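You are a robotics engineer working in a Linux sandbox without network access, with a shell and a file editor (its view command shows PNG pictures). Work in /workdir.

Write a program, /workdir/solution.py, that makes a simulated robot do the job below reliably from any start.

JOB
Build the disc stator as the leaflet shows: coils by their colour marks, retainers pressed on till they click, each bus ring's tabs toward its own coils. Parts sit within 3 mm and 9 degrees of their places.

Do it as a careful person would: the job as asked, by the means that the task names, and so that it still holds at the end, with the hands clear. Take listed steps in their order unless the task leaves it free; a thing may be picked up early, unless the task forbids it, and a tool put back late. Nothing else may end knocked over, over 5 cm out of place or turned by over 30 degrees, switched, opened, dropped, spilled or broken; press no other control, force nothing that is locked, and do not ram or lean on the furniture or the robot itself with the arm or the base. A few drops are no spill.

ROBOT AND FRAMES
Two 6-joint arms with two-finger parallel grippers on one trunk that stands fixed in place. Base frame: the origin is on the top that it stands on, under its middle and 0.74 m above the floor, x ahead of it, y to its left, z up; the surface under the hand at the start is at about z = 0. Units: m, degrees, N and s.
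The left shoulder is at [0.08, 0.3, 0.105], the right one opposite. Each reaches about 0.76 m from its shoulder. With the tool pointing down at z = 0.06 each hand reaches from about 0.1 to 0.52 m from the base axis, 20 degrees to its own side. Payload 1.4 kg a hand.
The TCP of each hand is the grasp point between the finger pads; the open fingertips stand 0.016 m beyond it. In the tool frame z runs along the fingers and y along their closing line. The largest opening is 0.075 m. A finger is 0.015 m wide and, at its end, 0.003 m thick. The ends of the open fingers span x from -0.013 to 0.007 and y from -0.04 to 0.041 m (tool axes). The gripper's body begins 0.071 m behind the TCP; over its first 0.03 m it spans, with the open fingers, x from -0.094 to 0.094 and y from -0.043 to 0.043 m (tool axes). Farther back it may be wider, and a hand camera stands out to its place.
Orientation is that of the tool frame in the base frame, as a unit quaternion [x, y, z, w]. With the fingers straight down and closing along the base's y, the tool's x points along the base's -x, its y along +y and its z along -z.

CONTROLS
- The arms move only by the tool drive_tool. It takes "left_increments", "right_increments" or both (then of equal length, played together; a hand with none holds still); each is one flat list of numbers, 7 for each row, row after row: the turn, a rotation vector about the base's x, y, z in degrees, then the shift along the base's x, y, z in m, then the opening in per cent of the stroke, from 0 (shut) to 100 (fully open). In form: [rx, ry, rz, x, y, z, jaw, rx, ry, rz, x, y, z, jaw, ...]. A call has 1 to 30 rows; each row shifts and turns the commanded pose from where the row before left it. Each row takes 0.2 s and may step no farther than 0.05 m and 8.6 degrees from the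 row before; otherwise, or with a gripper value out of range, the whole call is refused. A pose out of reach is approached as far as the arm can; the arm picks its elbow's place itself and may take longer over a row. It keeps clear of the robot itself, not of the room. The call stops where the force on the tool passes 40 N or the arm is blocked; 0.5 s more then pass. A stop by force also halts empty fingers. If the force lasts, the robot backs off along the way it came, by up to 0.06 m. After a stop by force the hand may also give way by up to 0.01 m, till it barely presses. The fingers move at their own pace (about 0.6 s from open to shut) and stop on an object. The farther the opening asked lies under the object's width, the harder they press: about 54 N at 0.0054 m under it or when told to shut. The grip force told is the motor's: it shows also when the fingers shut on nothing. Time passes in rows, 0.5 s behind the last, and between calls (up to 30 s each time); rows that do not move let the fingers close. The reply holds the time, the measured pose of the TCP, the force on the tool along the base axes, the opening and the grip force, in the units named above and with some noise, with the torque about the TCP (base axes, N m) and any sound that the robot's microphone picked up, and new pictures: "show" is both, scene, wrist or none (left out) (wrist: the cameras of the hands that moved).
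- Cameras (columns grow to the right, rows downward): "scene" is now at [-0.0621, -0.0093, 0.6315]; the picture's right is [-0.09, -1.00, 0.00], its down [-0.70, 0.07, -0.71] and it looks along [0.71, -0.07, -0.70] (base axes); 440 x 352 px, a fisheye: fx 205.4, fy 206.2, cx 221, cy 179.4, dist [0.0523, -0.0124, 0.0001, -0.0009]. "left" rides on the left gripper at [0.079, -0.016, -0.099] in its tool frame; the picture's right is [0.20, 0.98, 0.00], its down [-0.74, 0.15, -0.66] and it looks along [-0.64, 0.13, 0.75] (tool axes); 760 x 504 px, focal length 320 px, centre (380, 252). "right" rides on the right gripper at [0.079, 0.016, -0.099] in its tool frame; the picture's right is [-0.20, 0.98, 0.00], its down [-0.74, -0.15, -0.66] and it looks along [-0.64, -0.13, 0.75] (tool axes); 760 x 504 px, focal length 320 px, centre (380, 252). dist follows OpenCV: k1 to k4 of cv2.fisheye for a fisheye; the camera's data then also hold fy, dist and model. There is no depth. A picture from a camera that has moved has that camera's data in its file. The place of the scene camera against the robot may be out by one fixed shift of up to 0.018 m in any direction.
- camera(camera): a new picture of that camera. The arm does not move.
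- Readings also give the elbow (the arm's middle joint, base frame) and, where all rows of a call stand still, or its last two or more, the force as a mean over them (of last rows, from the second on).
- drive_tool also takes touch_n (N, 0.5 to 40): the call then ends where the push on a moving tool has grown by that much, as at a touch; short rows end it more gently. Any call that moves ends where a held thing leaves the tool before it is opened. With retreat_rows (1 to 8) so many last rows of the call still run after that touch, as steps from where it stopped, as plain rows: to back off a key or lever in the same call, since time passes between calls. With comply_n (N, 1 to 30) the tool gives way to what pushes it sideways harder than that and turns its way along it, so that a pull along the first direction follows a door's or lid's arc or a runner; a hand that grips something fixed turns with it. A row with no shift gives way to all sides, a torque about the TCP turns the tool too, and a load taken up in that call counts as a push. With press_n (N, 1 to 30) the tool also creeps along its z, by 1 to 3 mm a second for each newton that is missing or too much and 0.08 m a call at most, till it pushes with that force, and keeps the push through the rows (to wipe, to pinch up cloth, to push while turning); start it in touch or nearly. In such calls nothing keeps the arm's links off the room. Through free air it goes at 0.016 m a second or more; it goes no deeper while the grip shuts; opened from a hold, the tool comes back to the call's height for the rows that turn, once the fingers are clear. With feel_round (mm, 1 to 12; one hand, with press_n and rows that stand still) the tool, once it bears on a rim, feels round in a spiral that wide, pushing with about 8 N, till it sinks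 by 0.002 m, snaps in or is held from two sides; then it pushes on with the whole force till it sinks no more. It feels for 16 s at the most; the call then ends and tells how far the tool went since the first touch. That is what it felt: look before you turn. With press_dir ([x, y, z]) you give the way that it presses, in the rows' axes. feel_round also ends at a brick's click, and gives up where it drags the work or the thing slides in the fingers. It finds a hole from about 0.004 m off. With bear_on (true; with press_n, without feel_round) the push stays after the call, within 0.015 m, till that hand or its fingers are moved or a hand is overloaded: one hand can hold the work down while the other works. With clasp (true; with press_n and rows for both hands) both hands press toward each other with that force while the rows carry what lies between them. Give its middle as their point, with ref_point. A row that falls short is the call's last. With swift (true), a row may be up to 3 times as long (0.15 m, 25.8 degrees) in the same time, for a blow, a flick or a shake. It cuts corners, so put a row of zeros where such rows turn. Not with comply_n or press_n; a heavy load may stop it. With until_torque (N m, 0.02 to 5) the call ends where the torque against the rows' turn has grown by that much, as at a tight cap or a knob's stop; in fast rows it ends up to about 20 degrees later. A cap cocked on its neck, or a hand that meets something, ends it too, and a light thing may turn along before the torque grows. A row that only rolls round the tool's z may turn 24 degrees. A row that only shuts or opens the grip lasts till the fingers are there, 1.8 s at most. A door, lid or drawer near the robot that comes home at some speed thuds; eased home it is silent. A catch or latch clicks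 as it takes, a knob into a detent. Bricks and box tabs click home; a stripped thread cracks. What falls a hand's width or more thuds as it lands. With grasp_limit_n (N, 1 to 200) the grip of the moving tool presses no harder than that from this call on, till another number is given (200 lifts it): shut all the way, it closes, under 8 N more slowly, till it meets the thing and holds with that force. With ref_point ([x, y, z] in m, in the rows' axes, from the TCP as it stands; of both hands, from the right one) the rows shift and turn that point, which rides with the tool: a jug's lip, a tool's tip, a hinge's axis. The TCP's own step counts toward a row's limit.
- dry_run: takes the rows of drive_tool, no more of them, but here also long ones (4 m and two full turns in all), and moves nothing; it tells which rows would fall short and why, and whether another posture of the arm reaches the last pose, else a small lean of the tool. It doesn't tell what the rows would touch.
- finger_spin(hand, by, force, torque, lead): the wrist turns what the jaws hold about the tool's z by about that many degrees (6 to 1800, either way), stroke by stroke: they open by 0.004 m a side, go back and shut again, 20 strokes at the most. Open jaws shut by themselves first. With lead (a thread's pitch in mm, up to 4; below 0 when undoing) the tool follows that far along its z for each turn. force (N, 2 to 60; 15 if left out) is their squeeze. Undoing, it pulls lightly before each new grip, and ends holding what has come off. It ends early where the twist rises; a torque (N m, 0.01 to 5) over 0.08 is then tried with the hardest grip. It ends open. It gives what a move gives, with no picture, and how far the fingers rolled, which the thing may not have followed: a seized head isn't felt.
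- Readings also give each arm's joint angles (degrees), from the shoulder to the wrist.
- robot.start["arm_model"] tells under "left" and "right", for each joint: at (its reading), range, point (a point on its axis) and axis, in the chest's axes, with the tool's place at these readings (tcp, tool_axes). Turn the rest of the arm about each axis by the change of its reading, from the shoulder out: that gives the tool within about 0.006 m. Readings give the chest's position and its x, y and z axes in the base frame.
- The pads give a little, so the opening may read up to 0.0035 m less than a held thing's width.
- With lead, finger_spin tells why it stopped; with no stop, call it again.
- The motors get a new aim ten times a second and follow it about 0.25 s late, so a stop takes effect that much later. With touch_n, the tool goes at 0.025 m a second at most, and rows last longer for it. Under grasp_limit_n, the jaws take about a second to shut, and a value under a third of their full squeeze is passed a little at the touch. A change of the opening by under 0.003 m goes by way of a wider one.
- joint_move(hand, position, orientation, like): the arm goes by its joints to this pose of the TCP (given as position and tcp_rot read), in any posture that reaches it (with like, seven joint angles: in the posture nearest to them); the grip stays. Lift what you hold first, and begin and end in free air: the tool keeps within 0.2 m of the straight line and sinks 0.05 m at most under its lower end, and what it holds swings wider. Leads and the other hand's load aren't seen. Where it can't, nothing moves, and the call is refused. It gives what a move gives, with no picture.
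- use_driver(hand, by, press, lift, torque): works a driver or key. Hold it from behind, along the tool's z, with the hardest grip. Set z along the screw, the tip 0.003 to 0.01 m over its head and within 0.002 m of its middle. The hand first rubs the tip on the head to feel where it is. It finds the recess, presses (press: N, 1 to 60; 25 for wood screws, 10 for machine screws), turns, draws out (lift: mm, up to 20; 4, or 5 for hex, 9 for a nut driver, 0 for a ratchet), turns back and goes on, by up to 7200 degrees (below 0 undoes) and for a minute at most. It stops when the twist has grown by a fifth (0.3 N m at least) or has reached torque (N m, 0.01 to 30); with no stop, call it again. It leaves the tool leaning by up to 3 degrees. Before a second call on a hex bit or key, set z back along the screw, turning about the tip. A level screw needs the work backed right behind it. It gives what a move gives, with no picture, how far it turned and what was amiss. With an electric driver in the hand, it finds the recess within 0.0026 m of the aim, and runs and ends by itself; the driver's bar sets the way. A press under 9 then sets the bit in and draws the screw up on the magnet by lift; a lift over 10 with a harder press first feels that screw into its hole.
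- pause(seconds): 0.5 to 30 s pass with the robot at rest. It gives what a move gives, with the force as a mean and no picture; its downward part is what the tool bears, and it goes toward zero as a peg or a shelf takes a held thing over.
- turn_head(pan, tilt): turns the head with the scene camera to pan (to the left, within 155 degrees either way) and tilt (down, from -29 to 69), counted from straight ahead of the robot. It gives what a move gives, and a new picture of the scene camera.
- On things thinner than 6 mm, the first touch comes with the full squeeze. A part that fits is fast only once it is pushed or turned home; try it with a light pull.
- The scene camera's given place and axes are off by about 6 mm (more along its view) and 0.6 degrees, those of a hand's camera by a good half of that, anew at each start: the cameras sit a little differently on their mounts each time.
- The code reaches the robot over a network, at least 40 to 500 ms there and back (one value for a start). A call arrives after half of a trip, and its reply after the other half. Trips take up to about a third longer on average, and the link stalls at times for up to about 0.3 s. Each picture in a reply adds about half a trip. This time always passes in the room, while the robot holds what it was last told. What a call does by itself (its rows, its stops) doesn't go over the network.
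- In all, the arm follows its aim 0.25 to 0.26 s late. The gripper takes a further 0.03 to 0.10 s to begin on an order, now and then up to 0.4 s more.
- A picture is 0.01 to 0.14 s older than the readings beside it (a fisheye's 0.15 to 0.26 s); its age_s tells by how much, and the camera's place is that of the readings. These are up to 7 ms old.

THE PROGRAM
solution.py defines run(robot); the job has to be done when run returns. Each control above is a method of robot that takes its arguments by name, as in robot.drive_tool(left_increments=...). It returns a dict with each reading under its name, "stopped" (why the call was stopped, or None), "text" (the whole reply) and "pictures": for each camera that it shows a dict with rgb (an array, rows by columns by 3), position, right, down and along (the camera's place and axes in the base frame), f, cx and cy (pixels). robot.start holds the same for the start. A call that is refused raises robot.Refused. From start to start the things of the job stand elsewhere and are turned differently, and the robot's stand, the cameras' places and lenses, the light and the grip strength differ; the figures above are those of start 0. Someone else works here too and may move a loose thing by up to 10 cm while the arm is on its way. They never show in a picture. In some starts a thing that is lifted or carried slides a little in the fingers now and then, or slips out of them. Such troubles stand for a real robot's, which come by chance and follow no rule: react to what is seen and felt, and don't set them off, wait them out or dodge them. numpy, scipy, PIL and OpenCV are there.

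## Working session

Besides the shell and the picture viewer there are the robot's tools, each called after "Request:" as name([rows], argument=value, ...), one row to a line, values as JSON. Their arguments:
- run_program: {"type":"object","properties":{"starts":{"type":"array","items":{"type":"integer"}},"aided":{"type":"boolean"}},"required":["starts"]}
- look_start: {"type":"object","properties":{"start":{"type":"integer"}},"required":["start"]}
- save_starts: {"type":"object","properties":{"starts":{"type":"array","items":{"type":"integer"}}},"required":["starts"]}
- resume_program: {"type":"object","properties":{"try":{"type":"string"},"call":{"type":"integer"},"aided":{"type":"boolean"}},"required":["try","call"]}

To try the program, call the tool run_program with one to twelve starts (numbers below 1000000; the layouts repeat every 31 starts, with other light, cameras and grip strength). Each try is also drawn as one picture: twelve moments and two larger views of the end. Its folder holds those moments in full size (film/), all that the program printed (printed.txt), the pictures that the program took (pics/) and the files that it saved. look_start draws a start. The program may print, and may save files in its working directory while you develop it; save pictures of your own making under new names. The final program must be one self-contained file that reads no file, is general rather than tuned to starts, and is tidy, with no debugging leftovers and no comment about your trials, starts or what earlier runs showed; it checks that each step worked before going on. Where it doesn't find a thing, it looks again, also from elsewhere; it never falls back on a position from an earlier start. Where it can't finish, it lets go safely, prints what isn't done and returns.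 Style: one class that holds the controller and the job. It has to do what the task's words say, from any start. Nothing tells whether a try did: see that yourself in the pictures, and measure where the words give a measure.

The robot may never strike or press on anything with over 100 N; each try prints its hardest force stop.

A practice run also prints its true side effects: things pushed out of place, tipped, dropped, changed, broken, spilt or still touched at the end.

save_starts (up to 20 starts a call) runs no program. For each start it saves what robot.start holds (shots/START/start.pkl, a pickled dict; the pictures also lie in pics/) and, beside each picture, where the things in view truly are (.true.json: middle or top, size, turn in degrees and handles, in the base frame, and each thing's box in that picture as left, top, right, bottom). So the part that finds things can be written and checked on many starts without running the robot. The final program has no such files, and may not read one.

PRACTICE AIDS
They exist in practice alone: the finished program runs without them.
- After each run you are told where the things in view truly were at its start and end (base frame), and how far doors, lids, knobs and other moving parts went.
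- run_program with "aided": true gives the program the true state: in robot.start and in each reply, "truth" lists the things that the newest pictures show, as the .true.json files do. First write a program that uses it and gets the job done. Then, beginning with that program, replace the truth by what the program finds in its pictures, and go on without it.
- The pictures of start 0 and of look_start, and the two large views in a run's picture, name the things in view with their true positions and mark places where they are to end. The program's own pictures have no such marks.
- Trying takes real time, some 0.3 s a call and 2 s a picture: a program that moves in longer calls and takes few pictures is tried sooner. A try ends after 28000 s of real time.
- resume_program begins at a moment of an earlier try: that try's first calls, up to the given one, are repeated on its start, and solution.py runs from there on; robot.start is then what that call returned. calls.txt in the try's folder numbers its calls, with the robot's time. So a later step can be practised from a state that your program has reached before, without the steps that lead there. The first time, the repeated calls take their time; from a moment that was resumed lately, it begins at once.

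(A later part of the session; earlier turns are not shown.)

```bash
cd /workdir; cat src/d_job.py
```

```text
# ---------------------------------------------------------------- the job

class StatorBuilder:
    """Finds the parts, fits them to the yoke one by one and checks each. A step that goes wrong
    raises RuntimeError and is then planned afresh from what the cameras show."""

    def __init__(self, robot):
        self.robot = robot
        self.arms = [describe_arm(robot.start, name) for name in ('left', 'right')]
        self.read(robot.start)
        self.tables = {}        # the table's colour as each camera sees it
        self.yoke = self.leaflet = None
        self.scene_shift = np.zeros(3)
        self.loose = []         # parts on the table, in the base frame
        self.fitted = []        # parts on their seats, in the yoke's frame
        teeth = [flat(yaw=60 * k) @ flat(PIN_RADIUS * MM) for k in range(6)]
        self.steps = [(COILS[colour], [raised(tooth, COIL_SEAT * MM) for tooth in teeth[colour::3]])
                      for colour in range(3)]
        self.steps.append((RETAINER, [raised(tooth, TOOTH_TOP * MM) for tooth in teeth]))
        self.steps += [(RINGS[colour], [flat(z=(HUB_TOP + 8 * colour) * MM, yaw=60 * colour)]) for colour in range(3)]

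    def build(self):
        try:
            self.prepare()
            for shape, seats in self.steps:
                while seats:
                    self.fit_part(shape, seats)
        except (RuntimeError, self.robot.Refused) as trouble:
            print(f'Stopped: {trouble}.')
        for arm in self.arms:
            self.park(arm)
        missing = [f'{len(seats)} x {shape.name}' for shape, seats in self.steps if seats]
        print('Not fitted: ' + ', '.join(missing) if missing else 'The stator is built.')

    def prepare(self):
        for arm in self.arms:
            picture = self.robot.start['pictures'][arm.name]
            arm.eye = inverse(tool_pose(arm)) @ given_pose(picture)
            self.tables[arm.name] = make_view(picture, given_pose(picture)).table
            self.calibrate_camera(arm, picture)
            self.park(arm)
        scene = self.scene_view(10)
        self.yoke = guess = self.find_yoke(scene)
        turns = [flat(0.58, 0.1, yaw=yaw) for yaw in range(-24, 25, 2)]
        self.leaflet = search(scene, LEAFLET, turns, grid(0.007, 0.15, 0.35, 0), 0.01)[0][1]
        for arm in sorted(self.arms, key=lambda arm: apart(arm.base, guess)):
            self.calibrate_arm(arm, self.yoke is guess)
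        self.scene_shift = self.yoke[:3, 3] - guess[:3, 3]
        self.leaflet = frame(place=self.scene_shift) @ self.leaflet
        self.survey()

    def fit_part(self, shape, seats):
        """Brings one part of that shape onto one of the free seats."""
        for _ in range(8):
            arm, part, hold = self.choose_part(shape, seats)
            try:
                self.pick(arm, part, hold)
                cost, seat, turn = self.choose_seat(arm, inverse(arm.held.pose), shape, seats)
                if np.isinf(cost):
                    self.set_down(arm, seats)
                    continue
                self.insert(arm, seat @ flat(yaw=turn))
                seats[:] = [other for other in seats if other is not seat]
                print(f'Fitted a {shape.name}.')
                return
            except RuntimeError as trouble:
                print(f'Trying the {shape.name} again: {trouble}.')
                self.recover(seats)
        raise RuntimeError(f'a {shape.name} could not be fitted')

    def recover(self, seats):
        for arm in self.arms:
            if arm.held is not None:
                self.set_down(arm, seats)

    # ------------------------------------------------------------ motion

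    def read(self, reply):
        self.reply = reply
        for arm in self.arms:
            pose = frame(Rotation.from_quat(reply[f'{arm.name}_tcp_rot']).as_matrix(), reply[f'{arm.name}_position'])
            told = np.radians(reply[f'{arm.name}_joint angles'])[JOINTS]
            angles = unchain(arm, pose, told)
            arm.angles, arm.width = told if angles is None else angles, reply[f'{arm.name}_grip_width']

    def drive(self, arm, postures, **options):
        """Sends one row for each posture, in the robot's steps of 0.1 mm and 0.1 degrees. Tells
        whether all of them ran."""
        rows, at = [], chain(arm, arm.angles)[0]
        for pose in (chain(arm, angles)[0] for angles in postures):
            turn = Rotation.from_matrix(pose[:3, :3] @ at[:3, :3].T).as_rotvec(degrees=True).round(1)
            shift = (pose[:3, 3] - at[:3, 3]).round(4)
            at = frame(spin(np.radians(turn)) @ at[:3, :3], at[:3, 3] + shift)
            rows.append([*turn, *shift, 100 * arm.opening / STROKE])
        for first in range(0, len(rows), 30):
            increments = {f'{arm.name}_increments': np.ravel(rows[first:first + 30]).tolist()}
            self.read(self.robot.drive_tool(**increments, **options))
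            if self.reply['stopped']:
                break
        if arm.held is not None and arm.width < arm.held.width - 8 * MM:
            arm.held = None
            raise RuntimeError('it slipped out of the fingers')
        return not self.reply['stopped']

    def follow(self, arm, path, pace=0.04, **options):
        """Eases through the postures, at most so far a row."""
        knots = [arm.angles]
        for angles in path:
            knots += list(np.linspace(knots[-1], angles, 2 + int(np.abs(angles - knots[-1]).max() / 0.05))[1:])
        poses = [chain(arm, angles)[0] for angles in knots]
        steps = np.array([offset(before, after) for before, after in zip(poses, poses[1:])])
        lengths = np.maximum(np.linalg.norm(steps[:, :3], axis=1), 0.32 * np.linalg.norm(steps[:, 3:], axis=1))
        along = np.r_[0, np.cumsum(lengths + 1e-9)]
        speeds = np.arange(1., int(along[-1] / pace) + 4)
        stations = np.cumsum(np.minimum(np.minimum(speeds, speeds[::-1]), 3))
        stations *= along[-1] / stations[-1]
        return self.drive(arm, np.transpose([np.interp(stations, along, joint) for joint in np.transpose(knots)]),
                          **options)

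    def move(self, arm, *goals, pace=0.01, **options):
        """Goes straight from pose to pose. Tells whether it got to the last without a stop."""
        path = [arm.angles]
        for start, goal in zip((tool_pose(arm),) + goals, goals):
            change = offset(start, goal)
            for share in np.linspace(0, 1, 2 + int(np.linalg.norm(change[:3]) / 0.01))[1:]:
                path.append(solve(arm, start @ nudge(share * change), path[-1]))
                if path[-1] is None:
                    raise RuntimeError('the way is out of reach')
        return self.follow(arm, path[1:], pace, **options)

    def approach(self, arm, goal):
        """Comes down onto a pose close by, as the sticky joints then come to rest alike each time."""
        start = tool_pose(arm)
        above = raised(goal, max(5 * MM, start[2, 3] - goal[2, 3] - 2 * MM))
        self.move(arm, above, goal, pace=0.003)

    def travel(self, arm, goal):
        """Goes up, across and down to a pose, with the other arm parked."""
        for other in self.arms:
            if other is not arm and apart(tool_pose(other), self.parking(other)) > 0.02:
                self.park(other)
        self.cross(arm, goal)

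    def cross(self, arm, goal):
        angles = solve(arm, goal)
        if angles is None:
            raise RuntimeError('the place is out of reach')
        for _ in range(2):
            if not self.follow(arm, ascent(arm, arm.angles)[1:] + ascent(arm, angles)[::-1]):
                break
            if np.abs(arm.angles - angles).max() < np.radians(4):
                return
        raise RuntimeError('the arm was held up on its way')

    def parking(self, arm):
        heading = 40 * np.sign(arm.base[1, 3])
        return arm.base @ flat(yaw=heading) @ flat(0.21, z=0.13) @ pointing(0)

    def park(self, arm):
        self.cross(arm, self.parking(arm))

    def set_jaws(self, arm, opening):
        arm.opening = min(opening, STROKE)
        self.drive(arm, [arm.angles] * 3)

    # ------------------------------------------------------------ looking

    def snap(self, arm):
        picture = self.robot.camera(camera=arm.name)['pictures'][arm.name]
        return make_view(picture, tool_pose(arm) @ arm.eye, self.tables[arm.name])

    def scene_view(self, pan):
        picture = self.robot.turn_head(pan=pan, tilt=58)['pictures']['scene']
        view = make_view(picture, frame(place=self.scene_shift) @ given_pose(picture), self.tables.get('scene'))
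        self.tables['scene'] = view.table
        return view

    def in_hand(self, arm):
        """The fingers and what they hold, as shapes and poses."""
        tool = tool_pose(arm)
        return [(finger_shape(arm.width), tool)] + ([(arm.held.shape, tool @ arm.held.pose)] if arm.held else [])

    def on_yoke(self):
        return [(part.shape, self.yoke @ part.pose) for part in self.fitted]

    def surroundings(self, near, without=None):
        """Everything that stands on the table near a pose, as shapes and poses."""
        things = [(part.shape, part.pose) for part in self.loose if part is not without]
        things += [(YOKE, self.yoke)] + self.on_yoke() + [(COLUMN, base) for base in (flat(), *(arm.base for arm in self.arms))]
        return [(shape, pose) for shape, pose in things if apart(pose, near) < 0.25] + [(LEAFLET, self.leaflet)]

    def calibrate_camera(self, arm, picture):
        """Finds how the camera sits on its mount from the outline of the open fingers."""
        fingers = finger_shape(arm.width)
        for height in (0.16, 0.11, 0.14, None):
            view = make_view(picture, arm.eye, self.tables[arm.name])
            guess = search(view, fingers, [np.eye(4)], grid(1.5 * MM, 12 * MM, 12 * MM, 12 * MM), MM)[0][1]
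            found = fit(view, fingers, guess, [], (5, 5, 5, 0.25, 0.25, 0.25))
            if found.share > 0.85:
                arm.eye = inverse(found.pose) @ arm.eye
                return
            if height:
                self.cross(arm, arm.base @ flat(yaw=1000 * (height - 0.13)) @ flat(0.24, z=height) @ pointing(0))
                picture = self.robot.camera(camera=arm.name)['pictures'][arm.name]
        raise RuntimeError(f'the {arm.name} camera does not show its fingers')

    def find_yoke(self, scene):
        turns = [flat(0.33, 0.05, yaw=yaw) for yaw in range(0, 180, 10)]
        score, pose = search(scene, YOKE, turns, grid(0.008, 0.22, 0.4, 0), 0.007)[0]
        if score < 0.25:
            raise RuntimeError('the yoke is not in sight')
        turns = [pose @ flat(yaw=yaw) for yaw in range(-6, 7, 2)]
        return search(scene, YOKE, turns, grid(0.002, 0.01, 0.01, 0), 0.005)[0][1]

    def calibrate_arm(self, arm, first):
        """Fits the errors of an arm's readings to views of the yoke from several postures."""
        sights, guess = [], self.yoke
        for turn, back, pitch, lean in ((0, 0.02, 0, 0), (55, 0.1, 10, 0), (95, 0.02, 0, 8), (0, 0.14, 5, -8),
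                                        (-55, 0.08, 0, 8), (-95, 0.02, 0, -8), (-20, 0.06, 20, 0), (25, -0.03, 0, 0)):
            pose = self.viewpoint(arm, self.yoke, turn, back, pitch, lean)
            if pose is None:
                continue
            self.travel(arm, pose)
            view = self.snap(arm)
            found = self.seek_yoke(view, self.in_hand(arm), 0.06, 5)
            if found.share > 0.6 and found.count > 60:
                sights.append((arm.angles, inverse(view.pose) @ found.pose, found.information))
                self.adjust(arm, sights, guess, 0.03 if first else 0.002)
        if len(sights) < 3:
            raise RuntimeError(f'the {arm.name} hand does not find the yoke')
        if not first:
            self.yoke = guess

    def adjust(self, arm, sights, guess, doubt):
        """Solves for the joints' offsets, the tool's offset and the yoke's place."""
        spread = np.r_[np.radians([1, 1, 1, 1.5, 2.5, 2.5]), [3 * MM] * 3, np.radians([0.4] * 3), doubt, doubt, 500 * doubt]
        play = np.diag(np.r_[[0.6 * MM] * 3, np.radians([0.12] * 3)] ** 2)
        weights = [np.linalg.inv(np.linalg.cholesky(np.linalg.inv(information + np.eye(6)) + play))
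                   for _, _, information in sights]

        def misfit(scaled):
            values = scaled * spread
            arm.bias, arm.tip = values[:6], arm.eye @ nudge(values[6:12]) @ inverse(arm.eye)
            self.yoke = guess @ flat(*values[12:14], yaw=values[14])
            return np.concatenate([weight @ offset(tool_pose(arm, angles) @ arm.eye @ seen, self.yoke)
                                   for weight, (angles, seen, _) in zip(weights, sights)] + [scaled])

        return misfit(least_squares(misfit, np.zeros(15), loss='soft_l1', f_scale=2).x)

    def seek_yoke(self, view, others, span, tilt):
        turns = [levelled(self.yoke) @ flat(yaw=yaw) for yaw in range(-12, 13, 4)]
        guess = search(view, YOKE, turns, grid(0.003, span, span, 0), 0.004)[0][1]
        return fit(view, YOKE, guess, others, (10, 10, 3 * tilt, tilt, tilt, 5), (14, 10, 8, 5, 3, 2, 2))

    def track_yoke(self, arm, view):
        """Updates the yoke's pose to what this view shows."""
        others = self.in_hand(arm) + self.on_yoke()
        found = fit(view, YOKE, levelled(self.yoke), others, (3, 3, 1.5, 0.4, 0.4, 1))
        if found.share < 0.6:
            found = self.seek_yoke(view, others, 0.11, 0.4)
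        if found.share < 0.6 or found.count < 30:
            raise RuntimeError('the yoke is not where it was')
        self.yoke = found.pose

    def track_held(self, arm, view):
        """Updates how the held part lies in the fingers. Tells whether it was made out."""
        tool, held, fingers = tool_pose(arm), arm.held, self.in_hand(arm)[:1]
        found = fit(view, held.shape, tool @ held.pose, fingers, (0.7, 0.7, 0.7, 1, 1, 3))
        if found.share < 0.7:
            turns = [tool @ nudge([0, 0, 0, 0, pivot, 0]) @ held.pose for pivot in np.radians(np.arange(-30, 31, 6))]
            shifts = grid(1.5 * MM, 12 * MM, 1.5 * MM, 12 * MM) @ tool[:3, :3].T
            fits = [fit(view, held.shape, pose, fingers, (5, 5, 5, 10, 10, 10))
                    for _, pose in search(view, held.shape, turns, shifts, 1.5 * MM)[:3]]
            found = max(fits + [found], key=lambda entry: entry.count)
        if found.share > 0.55:
            held.pose = inverse(tool) @ found.pose
        return found.share > 0.55

    def viewpoint(self, arm, target, turn=0, back=0, pitch=0, lean=0):
        """A pose from which the hand's camera sees a place on the table, or None."""
        heading = bearing(target[:2, 3] - arm.base[:2, 3]) + turn
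        for farther in np.arange(0, 0.25, 0.03):
            for pitched in (pitch, pitch + 12):
                pose = flat(*target[:2, 3], CRUISE, heading) @ flat(-back - farther) @ pointing(0, pitched, lean)
                if self.strain(arm, pose, STROKE, self.surroundings(pose), 0.012) < 2:
< truncated lines 287-301 >
...dates the loose parts and the leaflet from a hand's view."""
        hand = self.in_hand(arm)
        found = fit(view, LEAFLET, self.leaflet, hand, (15, 15, 0.5, 0.2, 0.2, 3), (20, 10, 4, 2))
        if found.count >= 12 and found.share > 0.7:
            self.leaflet = levelled(found.pose)
        for part in list(self.loose):
            others = hand + self.surroundings(part.pose, part)
            if apart(part.pose, view.pose) < 0.35 and visible(view, part.shape, part.pose, others).mean() > 0.4:
                found = fit(view, part.shape, levelled(part.pose), others, (5, 5, 1.5, 0.7, 0.7, 5))
                part.pose = found.pose
                if found.share < 0.65 or part.shape is LUMP:
                    self.forget(part)
        lumps = []
        for shade, shapes in enumerate([*zip(COILS, RINGS), [RETAINER]]):
            for place in blobs(view, shade, hand + self.on_yoke() + [(LEAFLET, self.leaflet)]):
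                if apart(place, view.pose) < 0.35 and self.is_new(place, shade):
                    others = [thing for thing in hand + self.surroundings(place) if thing[0] is not LUMP]
                    shape, found = identify(view, shapes, place, others)
                    if not shape:
                        lumps.append(place)
                    elif self.is_new(found.pose, shade):
                        self.loose = [part for part in self.loose if part.shape is not LUMP or apart(part.pose, place) > 0.05]
                        self.loose.append(Record(shape=shape, pose=found.pose))
        for place in lumps:
            if all(apart(place, part.pose) > 0.04 for part in self.loose):
                self.loose.append(Record(shape=LUMP, pose=place))

    def forget(self, part):
        self.loose = [other for other in self.loose if other is not part]

    def is_new(self, place, shade):
        return apart(place, self.yoke) > 0.095 and not any(
            part.shape.shade == shade and apart(part.pose, place) < 0.025 for part in self.loose)

    def survey(self, pan=10):
        """Has a hand look at every patch in the scene camera's picture that is not a known part."""
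        for arm in self.arms:
            if apart(tool_pose(arm), self.parking(arm)) > 0.02:
                self.park(arm)
        scene = self.scene_view(pan)
        hints = [(place, shade) for shade in range(4)
                 for place in blobs(scene, shade, [(LEAFLET, self.leaflet)] + self.on_yoke())
                 if min(apart(place, arm.base) for arm in self.arms) < 0.7 and place[0, 3] > 0]
        for place, shade in sorted(hints, key=lambda hint: -hint[0][1, 3]):
            if self.is_new(place, shade):
                self.look_at(place)

    def find(self, shape):
        """The loose parts of that shape; looks again, and from elsewhere, while none is known."""
        sweep = [arm.base @ flat(yaw=np.sign(arm.base[1, 3]) * heading) @ flat(radius)
                 for arm in self.arms for radius, heading in product((0.3, 0.45, 0.17), (40, 0, 75, -40, -80))]
        for attempt in [lambda: None, self.survey] + [lambda place=place: self.look_at(place) for place in sweep]:
            attempt()
            parts = [part for part in self.loose if part.shape is shape]
            if parts:
                return parts
        raise RuntimeError(f'no {shape.name} is found')

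    # ------------------------------------------------------------ planning

    def strain(self, arm, pose, opening, things, room):
        """How awkward a pose is for an arm: 0 with room all round, infinite if it can't be taken."""
        angles = solve(arm, pose)
        if angles is None:
            return np.inf
        points = apply(pose, gripper_points(opening))
        gap = min(clearance(points, things), points[:27, 2].min() - 4 * MM)
        return np.inf if gap < MM else max(0, 1 - leeway(arm, angles) / 10) * 2 + max(0, 1 - gap / room) * 8

    def stroke_strain(self, arm, pose, lift, opening, things, room=0.008):
        """The strain of coming down onto a pose from so much higher."""
        low = self.strain(arm, pose, opening, things, room)
        return low if np.isinf(low) else low + self.strain(arm, raised(pose, lift), opening, things, room)

    def holds(self, arm, shape, pose, part=None):
        """The ways in which an arm can grip a part standing there, each at its least pitch."""
        things, found = self.surroundings(pose, part), []
        for way in shape.grips:
            best = None
            for pitch in (0, 12, -15, 24, -30, 34, 43):
                if best and best.cost < abs(pitch) / 6 + way.cost:
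                    break
                tool = grip_pose(shape, way, pitch)
                cost = abs(pitch) / 6 + way.cost + self.stroke_strain(arm, pose @ tool, HOVER - shape.tips,
                                                                     way.width + 12 * MM, things)
                if cost < (best.cost if best else np.inf):
                    best = Record(cost=cost, tool=tool, width=way.width, pitch=pitch)
            found += [best] if best else []
        return sorted(found, key=lambda hold: hold.cost)

    def choose_seat(self, arm, tool, shape, seats):
        """The seat, and the part's turn on it, that an arm reaches best with its tool so on the part."""
        options = [(np.inf, None, 0)]
        width = min(way.width for way in shape.grips)
        if tool[2, 2] < -np.cos(np.radians(20)):
            for seat, turn in product(seats, range(0, 360, shape.repeat)):
                pose = levelled(self.yoke) @ seat @ flat(yaw=turn) @ tool
                lift = shape.entry + 12 * MM - seat[2, 3]
                cost = self.stroke_strain(arm, pose, lift, width + 6 * MM, self.surroundings(pose), 2.8 * MM)
                options.append((cost, seat, turn))
                if options[-1][0] < 0.5:
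                    break
        return min(options, key=lambda option: option[0])

    def direct_cost(self, arm, holds, shape, seats):
        """The best of the holds for taking a part straight to a seat, with the cost of that."""
        best, ends = (np.inf, None), {}
        for hold in holds:
            if hold.cost < best[0] and hold.width == shape.grips[0].width:
                key = hold.pitch, round(bearing(hold.tool[:2, 1])) % shape.repeat
                if key not in ends:
                    ends[key] = self.choose_seat(arm, hold.tool, shape, seats)[0]
                best = min(best, (hold.cost + ends[key], hold), key=lambda option: option[0])
        return best

    def choose_part(self, shape, seats):
        """The arm, the part and the hold that lead to a seat most easily."""
        options = []
        for part in sorted(self.find(shape), key=lambda part: apart(part.pose, self.arms[0].base)):
            for arm in self.arms:
                if apart(part.pose, arm.base) < 0.7 and min([9] + [option[0] for option in options]) > 2:
                    holds = self.holds(arm, shape, levelled(part.pose), part)
                    cost, hold = self.direct_cost(arm, holds, shape, seats)
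                    options += [(cost + 3 * apart(arm.base, self.yoke), arm, part, hold)] if hold else []
                    options += [(12 + holds[0].cost, arm, part, holds[0])] if holds else []
        if not options:
            raise RuntimeError('no hand can grip it where it stands')
        return min(options, key=lambda option: option[0])[1:]

    def is_bare(self, place, shape, margin=0.02):
        return apart(place, self.yoke) > 0.09 + shape.radius + margin and all(
            apart(place, part.pose) > part.shape.radius + shape.radius + margin for part in self.loose)

    def choose_spot(self, arm, seats):
        """A free place for the held part, from which it can be taken straight to a seat."""
        shape, tool = arm.held.shape, inverse(arm.held.pose)
        fitter = min(self.arms, key=lambda arm: apart(arm.base, self.yoke))
        places = [flat(x, y) for x, y, _ in grid(0.03, 0.18, 0.36, 0) + (0.29, 0.1, 0)]
        places = [place for place in places if self.is_bare(place, shape, 0.03)]
        options = []
        for place in sorted(places, key=lambda place: sum((apart(place, one.base) - 0.28) ** 2 for one in (arm, fitter))):
            heading = bearing(place[:2, 3] - arm.base[:2, 3]) - bearing(-tool[:2, 0])
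            for turn in (0, 45, -45, 90, -90):
                spot = place @ flat(yaw=heading + turn)
                cost = self.stroke_strain(arm, spot @ tool, CARRY, arm.held.width + 10 * MM, self.surroundings(spot))
                if cost < 6:
                    onward = self.direct_cost(fitter, self.holds(fitter, shape, spot), shape, seats)[0]
                    options.append((cost + min(onward, 50), spot))
                    if options[-1][0] < 1 + len(options) / 3:
                        return min(options, key=lambda option: option[0])[1]
        if not options:
            raise RuntimeError('there is no free place for it')
        return min(options, key=lambda option: option[0])[1]

    # ------------------------------------------------------------ handling

    def refind(self, arm, shape, pose):
        """Looks at the part that stood at that pose; gives it and its pose, turned as it was."""
        self.notice(arm, self.snap(arm))
        for part, turn in product(self.loose, range(0, 360, shape.repeat)):
            now = part.pose @ flat(yaw=turn)
            if part.shape is shape and apart(now, pose) < 0.015 and abs(offset(pose, now)[5]) < np.radians(8):
                return part, now
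        raise RuntimeError('it is no longer where it stood')

    def pick(self, arm, part, hold):
        shape, opening = part.shape, min(hold.width + 12 * MM, STROKE)
        arm.opening = STROKE
        self.travel(arm, raised(levelled(part.pose) @ hold.tool, HOVER - shape.tips))
        part, pose = self.refind(arm, shape, part.pose)
        if np.isinf(self.strain(arm, pose @ hold.tool, opening, self.surroundings(pose, part), MM)):
            raise RuntimeError('there is no room for the fingers')
        arm.opening = opening
        self.move(arm, raised(pose @ hold.tool, HOVER - shape.tips - 0.008))
        self.move(arm, raised(pose @ hold.tool, MM), touch_n=10)
        for _ in range(4):
            part, pose = self.refind(arm, shape, pose)
            error = offset(pose @ hold.tool, tool_pose(arm))
            if np.abs(error[:3]).max() < 2 * MM and np.abs(error[3:]).max() < np.radians(2.5):
                break
            self.approach(arm, pose @ hold.tool)
        self.set_jaws(arm, 0)
        self.forget(part)
        if abs(arm.width - hold.width + MM) > 4 * MM:
            self.set_jaws(arm, opening)
            raise RuntimeError('the fingers did not close on it')
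        held = inverse(tool_pose(arm)) @ pose
        held[1, 3] = inverse(hold.tool)[1, 3]
        arm.held = Record(shape=shape, pose=held, width=hold.width)
        self.move(arm, raised(tool_pose(arm), HOVER - shape.tips))
        self.track_held(arm, self.snap(arm))

    def release(self, arm, gap, lift):
        width, arm.held = arm.held.width, None
        self.set_jaws(arm, width + 2 * gap)
        self.move(arm, raised(tool_pose(arm), lift))

    def set_down(self, arm, seats):
        """Puts the held part on a bare piece of the table."""
        held = arm.held
        for _ in range(6):
            spot = self.choose_spot(arm, seats)
            self.travel(arm, raised(spot, CARRY) @ inverse(held.pose))
            view = self.snap(arm)
            self.track_held(arm, view)
            self.notice(arm, view)
            if self.is_bare(spot, held.shape):
                if self.move(arm, raised(spot, 0.01) @ inverse(held.pose), touch_n=8):
                    self.move(arm, raised(spot, -0.008) @ inverse(held.pose), pace=0.002, touch_n=4)
                    break
                self.loose.append(Record(shape=LUMP, pose=spot))
        else:
            raise RuntimeError('no bare place is found for it')
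        self.loose.append(Record(shape=held.shape, pose=levelled(tool_pose(arm) @ held.pose)))
        self.release(arm, 5 * MM, HOVER)
        self.notice(arm, self.snap(arm))

    def misplacement(self, arm, target):
        """How the held part lies off a pose in the yoke's frame, by a new picture that shows both."""
        view = self.snap(arm)
        if not self.track_held(arm, view):
            raise RuntimeError('it is not seen in the fingers')
        self.track_yoke(arm, view)
        return offset(self.yoke @ target, tool_pose(arm) @ arm.held.pose)

    def line_up(self, arm, target):
        """Brings the held part to a pose in the yoke's frame."""
        for attempt in range(8):
            error = self.misplacement(arm, target)
            if (np.linalg.norm(error[:2]) < (0.6 + 0.1 * attempt) * MM and abs(error[2]) < 2.5 * MM
                    and np.abs(error[3:]).max() < np.radians(1.5)):
                return
            left = error * np.r_[[0.25 * (np.linalg.norm(error[:2]) < 2 * MM)] * 2, 0, 0, 0, 0]
            self.approach(arm, self.yoke @ target @ nudge(left) @ inverse(arm.held.pose))

    def height_over(self, arm, seat):
        return offset(self.yoke @ seat, tool_pose(arm) @ arm.held.pose)[2]

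    def insert(self, arm, seat):
        shape = arm.held.shape
        drop = shape.entry + 3 * MM - seat[2, 3]
        self.travel(arm, levelled(self.yoke) @ raised(seat, drop + 9 * MM) @ inverse(arm.held.pose))
        for attempt in range(4):
            self.line_up(arm, raised(seat, drop))
            self.move(arm, raised(tool_pose(arm), -self.height_over(arm, seat) - 8 * MM), pace=0.003, touch_n=6)
            snapped = 'snap' in self.reply['text']
            height = self.misplacement(arm, seat)[2]
            for force in (12, 20):
                if shape is RETAINER and not snapped and height < 4.5 * MM:
                    self.move(arm, raised(tool_pose(arm), -0.02), pace=0.002, touch_n=force)
                    snapped = 'snap' in self.reply['text']
            if snapped if shape is RETAINER else height < 4 * MM:
                break
            self.move(arm, raised(tool_pose(arm), drop + 5 * MM - height))
        else:
            raise RuntimeError('it does not go onto its seat')
        self.release(arm, 3 * MM, drop + 9 * MM)
        self.fitted.append(Record(shape=shape, pose=seat))
        self.check(arm, self.fitted[-1])

    def check(self, arm, part):
        view = self.snap(arm)
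        self.track_yoke(arm, view)
        others = self.in_hand(arm) + [(YOKE, self.yoke)] + [(other.shape, self.yoke @ other.pose)
                                                           for other in self.fitted if other is not part]
        found = fit(view, part.shape, self.yoke @ part.pose, others, (1, 1, 5, 2, 2, 3))
        return found.share, offset(self.yoke @ part.pose, found.pose)


def run(robot):
    StatorBuilder(robot).build()
```

```bash
cd /workdir; sed -n 280,305p src/d_job.py; cat src/debug.py; cat src/exp_a.py; cat dev/show.py; ls dev; ls runs runs/015*
```

```text
    def viewpoint(self, arm, target, turn=0, back=0, pitch=0, lean=0):
        """A pose from which the hand's camera sees a place on the table, or None."""
        heading = bearing(target[:2, 3] - arm.base[:2, 3]) + turn
        for farther in np.arange(0, 0.25, 0.03):
            for pitched in (pitch, pitch + 12):
                pose = flat(*target[:2, 3], CRUISE, heading) @ flat(-back - farther) @ pointing(0, pitched, lean)
                if self.strain(arm, pose, STROKE, self.surroundings(pose), 0.012) < 2:
                    return pose
        return None

    def look_at(self, target):
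        """Looks at a place with the nearer hand."""
        for arm, turn in product(sorted(self.arms, key=lambda arm: apart(arm.base, target)), (0, 60, -60, 100, -100)):
            pose = self.viewpoint(arm, target, turn)
            if pose is not None:
                with suppress(RuntimeError):
                    self.travel(arm, pose)
                self.notice(arm, self.snap(arm))
                return

    def notice(self, arm, view):
        """Updates the loose parts and the leaflet from a hand's view."""
        hand = self.in_hand(arm)
        found = fit(view, LEAFLET, self.leaflet, hand, (15, 15, 0.5, 0.2, 0.2, 3), (20, 10, 4, 2))
        if found.count >= 12 and found.share > 0.7:
            self.leaflet = levelled(found.pose)


# ======== development logging ========
import pickle as _pk, time as _tm, functools as _ft
np.set_printoptions(suppress=True, linewidth=220, precision=2)
_S = Record(n=0, depth=0, pics=[], last=None, t0=_tm.time())
_F = open('dbg.txt', 'w'); _print = print
def _p(*a): _print('  ' * _S.depth + ' '.join(str(x) for x in a), file=_F, flush=True)
def print(*a):
    _p(*a)
    if not a[0].startswith('Fitted'): _print(f'#{_S.n}', *a)
def _o(e): return str(np.r_[e[:3] * 1e3, np.degrees(e[3:])].round(2))
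def _w(T): return str(np.r_[T[:3, 3] * 1e3, bearing(T[:2, 0]), np.degrees(np.arccos(min(1, abs(T[2, 2]))))].round(1))
class _Robot:
    def __init__(s, r): s.r = r; s.start = r.start; s.Refused = r.Refused
    def __getattr__(s, k):
        def f(**kw):
            _S.n += 1
            out = getattr(s.r, k)(**kw)
            extra = [l for l in out['text'].split('\n') if not l.startswith(('left_', 'right_', 'time', 'chest', 'head', 'left joints', 'right joints'))]
            if k == 'drive_tool' and (extra or len(kw) > 1):
                h = 'left' if 'left_increments' in kw else 'right'
                _p(f'#{_S.n}', {a: b for a, b in kw.items() if 'incr' not in a}, 'F', out[h + '_ft_force'], 'z', out[h + '_position'][2], 'w', out[h + '_grip_width'], ' | '.join(extra).replace('the force on the tool changed by as much as was asked; the commanded pose now lies on the row\'s line, as far along as the tool got', 'TOUCH')[:230], [x for x in out if 'heard' in x or 'sound' in x])
            if 'truth' in out: _S.truth = out['truth']
            return out
        return f
def _wrap(name, before=None, after=None, nest=False):
    g = getattr(StatorBuilder, name, None)
    if g is None: return
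    @_ft.wraps(g)
    def f(self, *a, **k):
        t = _tm.process_time(); st = before(self, *a, **k) if before else None
        _S.depth += nest
        try: r = g(self, *a, **k)
        finally: _S.depth -= nest
        _S.dt = _tm.process_time() - t
        if after: after(self, r, st, *a, **k)
        return r
    setattr(StatorBuilder, name, f)
_fit = fit
def fit(view, shape, pose, others, spread, *a):
    _S.last = r = _fit(view, shape, pose, others, spread, *a)
    if hasattr(view, 'log'): view.log.append((getattr(shape, 'name', 'yoke' if shape is YOKE else 'leaflet' if shape is LEAFLET else 'fingers'), pose, r.pose, r.share, r.count))
    return r
def _snap(self, v, st, arm):
    v.log = []; v.n = _S.n
    _S.pics.append(dict(n=_S.n, hand=arm.name, pose=v.pose, table=v.table, tool=tool_pose(arm), width=arm.width, log=v.log, yoke=self.yoke, angles=arm.angles,
                        held=arm.held and (arm.held.shape.name, arm.held.pose), fitted=[(p.shape.name, p.pose) for p in self.fitted]))
_wrap('snap', after=_snap)
_wrap('calibrate_camera', lambda s, arm, p: arm.eye, lambda s, r, st, arm, p: _p('camera', arm.name, _o(offset(st, arm.eye)), _S.last.share))
_wrap('adjust', after=lambda s, r, st, arm, sg, *a: _p('adjust', arm.name, len(sg), 'share %.2f %d' % (_S.last.share, _S.last.count), 'rms %.2f' % np.sqrt(np.mean(r[:-15] ** 2)), np.degrees(arm.bias), _o(offset(np.eye(4), arm.tip)), _w(s.yoke)))
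_wrap('survey', lambda s, *a: _p('survey'), lambda s, r, st, *a: _p('leaflet', _w(s.leaflet), *['\n    ' + p.shape.name + _w(p.pose) for p in s.loose]), 1)
_wrap('look_at', lambda s, t: _p(f'#{_S.n} look', _w(t)))
_wrap('choose_part', after=lambda s, r, st, *a: _p(f'#{_S.n} t={s.reply["time"]} choose', r[0].name, r[1].shape.name, _w(r[1].pose), 'pitch', r[2].pitch, 'w', r[2].width, 'cost %.1f cpu %.1f' % (r[2].cost, _S.dt)))
_wrap('choose_spot', after=lambda s, r, st, *a: _p('spot', _w(r), 'cpu %.1f' % _S.dt))
_wrap('pick', nest=1)
_wrap('refind', after=lambda s, r, st, arm, *a: _p(f'#{_S.n} refind', _w(r[1]), 'tool', _w(tool_pose(arm))))
_wrap('track_held', lambda s, arm, v, *a: arm.held.pose, lambda s, r, st, arm, v, *a: _p(f'#{_S.n} held', _o(offset(st, arm.held.pose)), '%.2f %d' % (_S.last.share, _S.last.count), 'w', arm.width))
def _ty(s, r, st, arm, v):
    m = ''
    if arm.held and getattr(_S, 'seat', None) is not None: m = 'ERR ' + _o(offset(s.yoke @ _S.seat, tool_pose(arm) @ arm.held.pose))
    _p('   yoke', _w(s.yoke), '%.2f %d' % (_S.last.share, _S.last.count), m)
_wrap('track_yoke', after=_ty)
def _ins(s, arm, seat): _S.seat = seat; _p(f'#{_S.n} insert', arm.name, 'seat', _w(seat), 'held', _w(inverse(arm.held.pose)))
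_wrap('insert', _ins, nest=1)
_wrap('set_down', lambda s, *a: _p(f'#{_S.n} set down'), nest=1)
_wrap('check', after=lambda s, r, st, *a: _p(f'#{_S.n} CHECK %.2f' % r[0], _o(r[1])))
def run(robot):
    try: StatorBuilder(_Robot(robot)).build()
    finally:
        _pk.dump(_S.pics, open('log.pkl', 'wb')); print('cpu %.0f real %.0f' % (_tm.process_time(), _tm.time() - _S.t0))

_init = StatorBuilder.__init__
def _init2(self, robot):
    _init(self, robot)
    self.steps = [self.steps[0], (RETAINER, self.steps[3][1][::3])] + self.steps[4:]
StatorBuilder.__init__ = _init2
import sys,pickle,json,glob,os
exec(open('/workdir/src/core.py').read())
sys.path.insert(0,'/workdir/dev'); from mont import mont
from PIL import Image
np.set_printoptions(suppress=True,linewidth=200,precision=2)
SH={x.name:x for x in COILS+RINGS+[RETAINER]}; SH['yoke']=YOKE; SH['leaflet']=LEAFLET
def load(run):
    d=glob.glob(f'/workdir/runs/{run}*')[0]; L=pickle.load(open(d+'/log.pkl','rb'))
    files={h:sorted(f for f in glob.glob(f'{d}/pics/*_{h}.json') if not os.path.basename(f).startswith('000') and 'true' not in f) for h in('left','right')}
    for h in files:
        E=[e for e in L if e['hand']==h]
        for e,f in zip(E,files[h][len(files[h])-len(E):]): e['file']=f[:-5]
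    return {e['n']:e for e in L}
def view_of(e):
    j=json.load(open(e['file']+'.json')); j['rgb']=np.array(Image.open(e['file']+'.png').convert('RGB'))
    return make_view(j,e['pose'],e['table'])
def crop(v,centre,half,size,draw=()):
    c=image_of(v,centre[None])[0][0] if len(centre)==3 else np.array(centre); k=size/(2*half)
    M=np.array([[k,0,size/2-k*c[0]],[0,k,size/2-k*c[1]]]); im=cv2.warpAffine(v.rgb.astype(np.uint8),M,(size,size),flags=cv2.INTER_CUBIC)
    for sh,po,col,*o in draw:
        m=visible(v,sh,po,o[0] if o else [])
        if m.any():
            for u in image_of(v,apply(po,sh.edges[m,:3]))[0]: cv2.circle(im,tuple(((u-c)*k*4+size*2).round().astype(int)),5,col,-1,cv2.LINE_AA,2)
    return im
if __name__=='__main__':
    L=load(sys.argv[1]); half=int(sys.argv[2]); out=[]
    for n in sys.argv[3:]:
        plain=n.endswith('p'); e=L[int(n.strip('p'))]; v=view_of(e); F=[(finger_shape(e['width']),e['tool'])]
        print(n,[(a,round(s,2),c) for a,_,_,s,c in e['log'] if a!='leaflet'])
        dr=[] if plain else [(SH[a],q,(0,255,0) if s>.65 else (255,0,255),F) for a,p,q,s,c in e['log'] if a in SH]
        im=crop(v,apply(e['tool'],np.array([0,0,0.02])),half,400,dr); cv2.putText(im,n,(5,20),0,.7,(255,255,255),2); out.append(im)
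    mont(out,'/workdir/view/a.png',min(len(out),3 if len(out) in(5,6,9) else 4))
X0.pkl
ba.py
ba2.py
ba3.py
base.py
fing.py
fing2.py
geo.py
kin.pkl
kin.py
kin2.py
lay.py
leaf.py
mont.py
plan.txt
reach.py
show.py
sweep.py
sweep2.py
t_cam.py
t_col.py
t_plan.py
t_ret.py
t_scene.py
t_vis.py
vis0.py
yk.pkl
yk.py
runs:
002_start1
004_start0
005_start0
006_start0
007_start0
008_start1
008_start5
009_start1
009_start5
010_start0
011_start0
011_start3
011_start7
012_start0
012_start6
013_start21
013_start6
014_start21
014_start6
015_start1
015_start12
015_start13
015_start14
015_start2
015_start4
015_start8
015_start9

runs/015_start1:
calls.txt
dbg.txt
film
film.png
log.pkl
pics
printed.txt
solution.py

runs/015_start12:
calls.txt
dbg.txt
film
film.png
log.pkl
pics
printed.txt
solution.py

runs/015_start13:
calls.txt
dbg.txt
film
film.png
log.pkl
pics
printed.txt
solution.py

runs/015_start14:
calls.txt
dbg.txt
film
film.png
log.pkl
pics
printed.txt
solution.py

runs/015_start2:
calls.txt
dbg.txt
film
film.png
log.pkl
pics
printed.txt
solution.py

runs/015_start4:
calls.txt
dbg.txt
film
film.png
log.pkl
pics
printed.txt
solution.py

runs/015_start8:
calls.txt
dbg.txt
film
film.png
log.pkl
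pics
printed.txt
solution.py

runs/015_start9:
calls.txt
dbg.txt
film
film.png
log.pkl
pics
printed.txt
solution.py
```

```bash
cd /workdir/runs; for s in 1 2 4 8 9 12 13 14; do echo "== $s"; grep -n -E "left the tool|Trying|Stopped|thud|Not fitted|built" 015_start$s/dbg.txt | cut -c1-220 | head -14; done; cat 015_start1/printed.txt | tail -30
```

```text
== 1
123:Trying the blue coil again: it is no longer where it stood.
230:Trying the retainer again: the yoke is not where it was.
243:Trying the retainer again: the yoke is not where it was.
256:Trying the retainer again: the yoke is not where it was.
259:  #299 {} F [-1.4, -0.6, -0.5] z 0.1093 w 0.0 stopped in row 30 (left hand): the held thing left the tool; the commanded pose is now the measured one []
260:Stopped: it slipped out of the fingers.
261:Not fitted: 3 x retainer, 1 x red bus ring, 1 x yellow bus ring, 1 x blue bus ring
== 2
98:Trying the red coil again: it slipped out of the fingers.
100:  #124 {} F [0.5, -0.1, 1.0] z 0.1035 w 0.0 stopped in row 2 (left hand): the held thing left the tool; the commanded pose is now the measured one []
101:Stopped: the arm was held up on its way.
102:Not fitted: 1 x red coil, 2 x yellow coil, 2 x blue coil, 6 x retainer, 1 x red bus ring, 1 x yellow bus ring, 1 x blue bus ring
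== 4
136:Trying the blue coil again: it is no longer where it stood.
138:Trying the blue coil again: it is no longer where it stood.
307:Trying the retainer again: it does not go onto its seat.
464:The stator is built.
== 8
240:Trying the retainer again: the yoke is not where it was.
270:Trying the retainer again: the way is out of reach.
406:The stator is built.
== 9
44:Trying the red coil again: it is no longer where it stood.
69:  #80 {} F [-1.7, -0.1, 0.0] z 0.1134 w 0.0 stopped in row 8 (left hand): the held thing left the tool; the commanded pose is now the measured one []
70:Trying the red coil again: it slipped out of the fingers.
95:  #93 {} F [-2.1, -0.3, -1.5] z 0.1136 w 0.0 stopped in row 8 (left hand): the held thing left the tool; the commanded pose is now the measured one []
96:Trying the red coil again: it slipped out of the fingers.
269:Trying the retainer again: it is no longer where it stood.
282:Trying the retainer again: it is no longer where it stood.
284:Trying the retainer again: it is no longer where it stood.
313:Trying the retainer again: it is no longer where it stood.
317:Trying the retainer again: it is no longer where it stood.
321:Trying the retainer again: it is no longer where it stood.
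326:Trying the retainer again: it is no longer where it stood.
330:Trying the retainer again: it is no longer where it stood.
352:Trying the retainer again: it is no longer where it stood.
== 12
259:Trying the retainer again: it is no longer where it stood.
306:Trying the retainer again: it is no longer where it stood.
318:Trying the retainer again: it is no longer where it stood.
330:Trying the retainer again: it is no longer where it stood.
340:Trying the retainer again: it is no longer where it stood.
352:Trying the retainer again: it is no longer where it stood.
362:Trying the retainer again: it is no longer where it stood.
418:Trying the retainer again: it does not go onto its seat.
439:Trying the retainer again: the yoke is not where it was.
446:Stopped: a retainer could not be fitted.
447:Not fitted: 1 x retainer, 1 x red bus ring, 1 x yellow bus ring, 1 x blue bus ring
== 13
148:Stopped: no yellow coil is found.
149:Not fitted: 1 x yellow coil, 2 x blue coil, 6 x retainer, 1 x red bus ring, 1 x yellow bus ring, 1 x blue bus ring
== 14
82:Trying the red coil again: it slipped out of the fingers.
84:  #101 {} F [0.6, 0.2, 1.0] z 0.0989 w 0.0 stopped in row 1 (left hand): the held thing left the tool; the commanded pose is now the measured one []
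85:Stopped: the arm was held up on its way.
86:Not fitted: 1 x red coil, 2 x yellow coil, 2 x blue coil, 6 x retainer, 1 x red bus ring, 1 x yellow bus ring, 1 x blue bus ring
#145 Trying the blue coil again: it is no longer where it stood.
#263 Trying the retainer again: the yoke is not where it was.
#280 Trying the retainer again: the yoke is not where it was.
#298 Trying the retainer again: the yoke is not where it was.
#299 Stopped: it slipped out of the fingers.
#301 Not fitted: 3 x retainer, 1 x red bus ring, 1 x yellow bus ring, 1 x blue bus ring
#301 cpu 36 real 653
```

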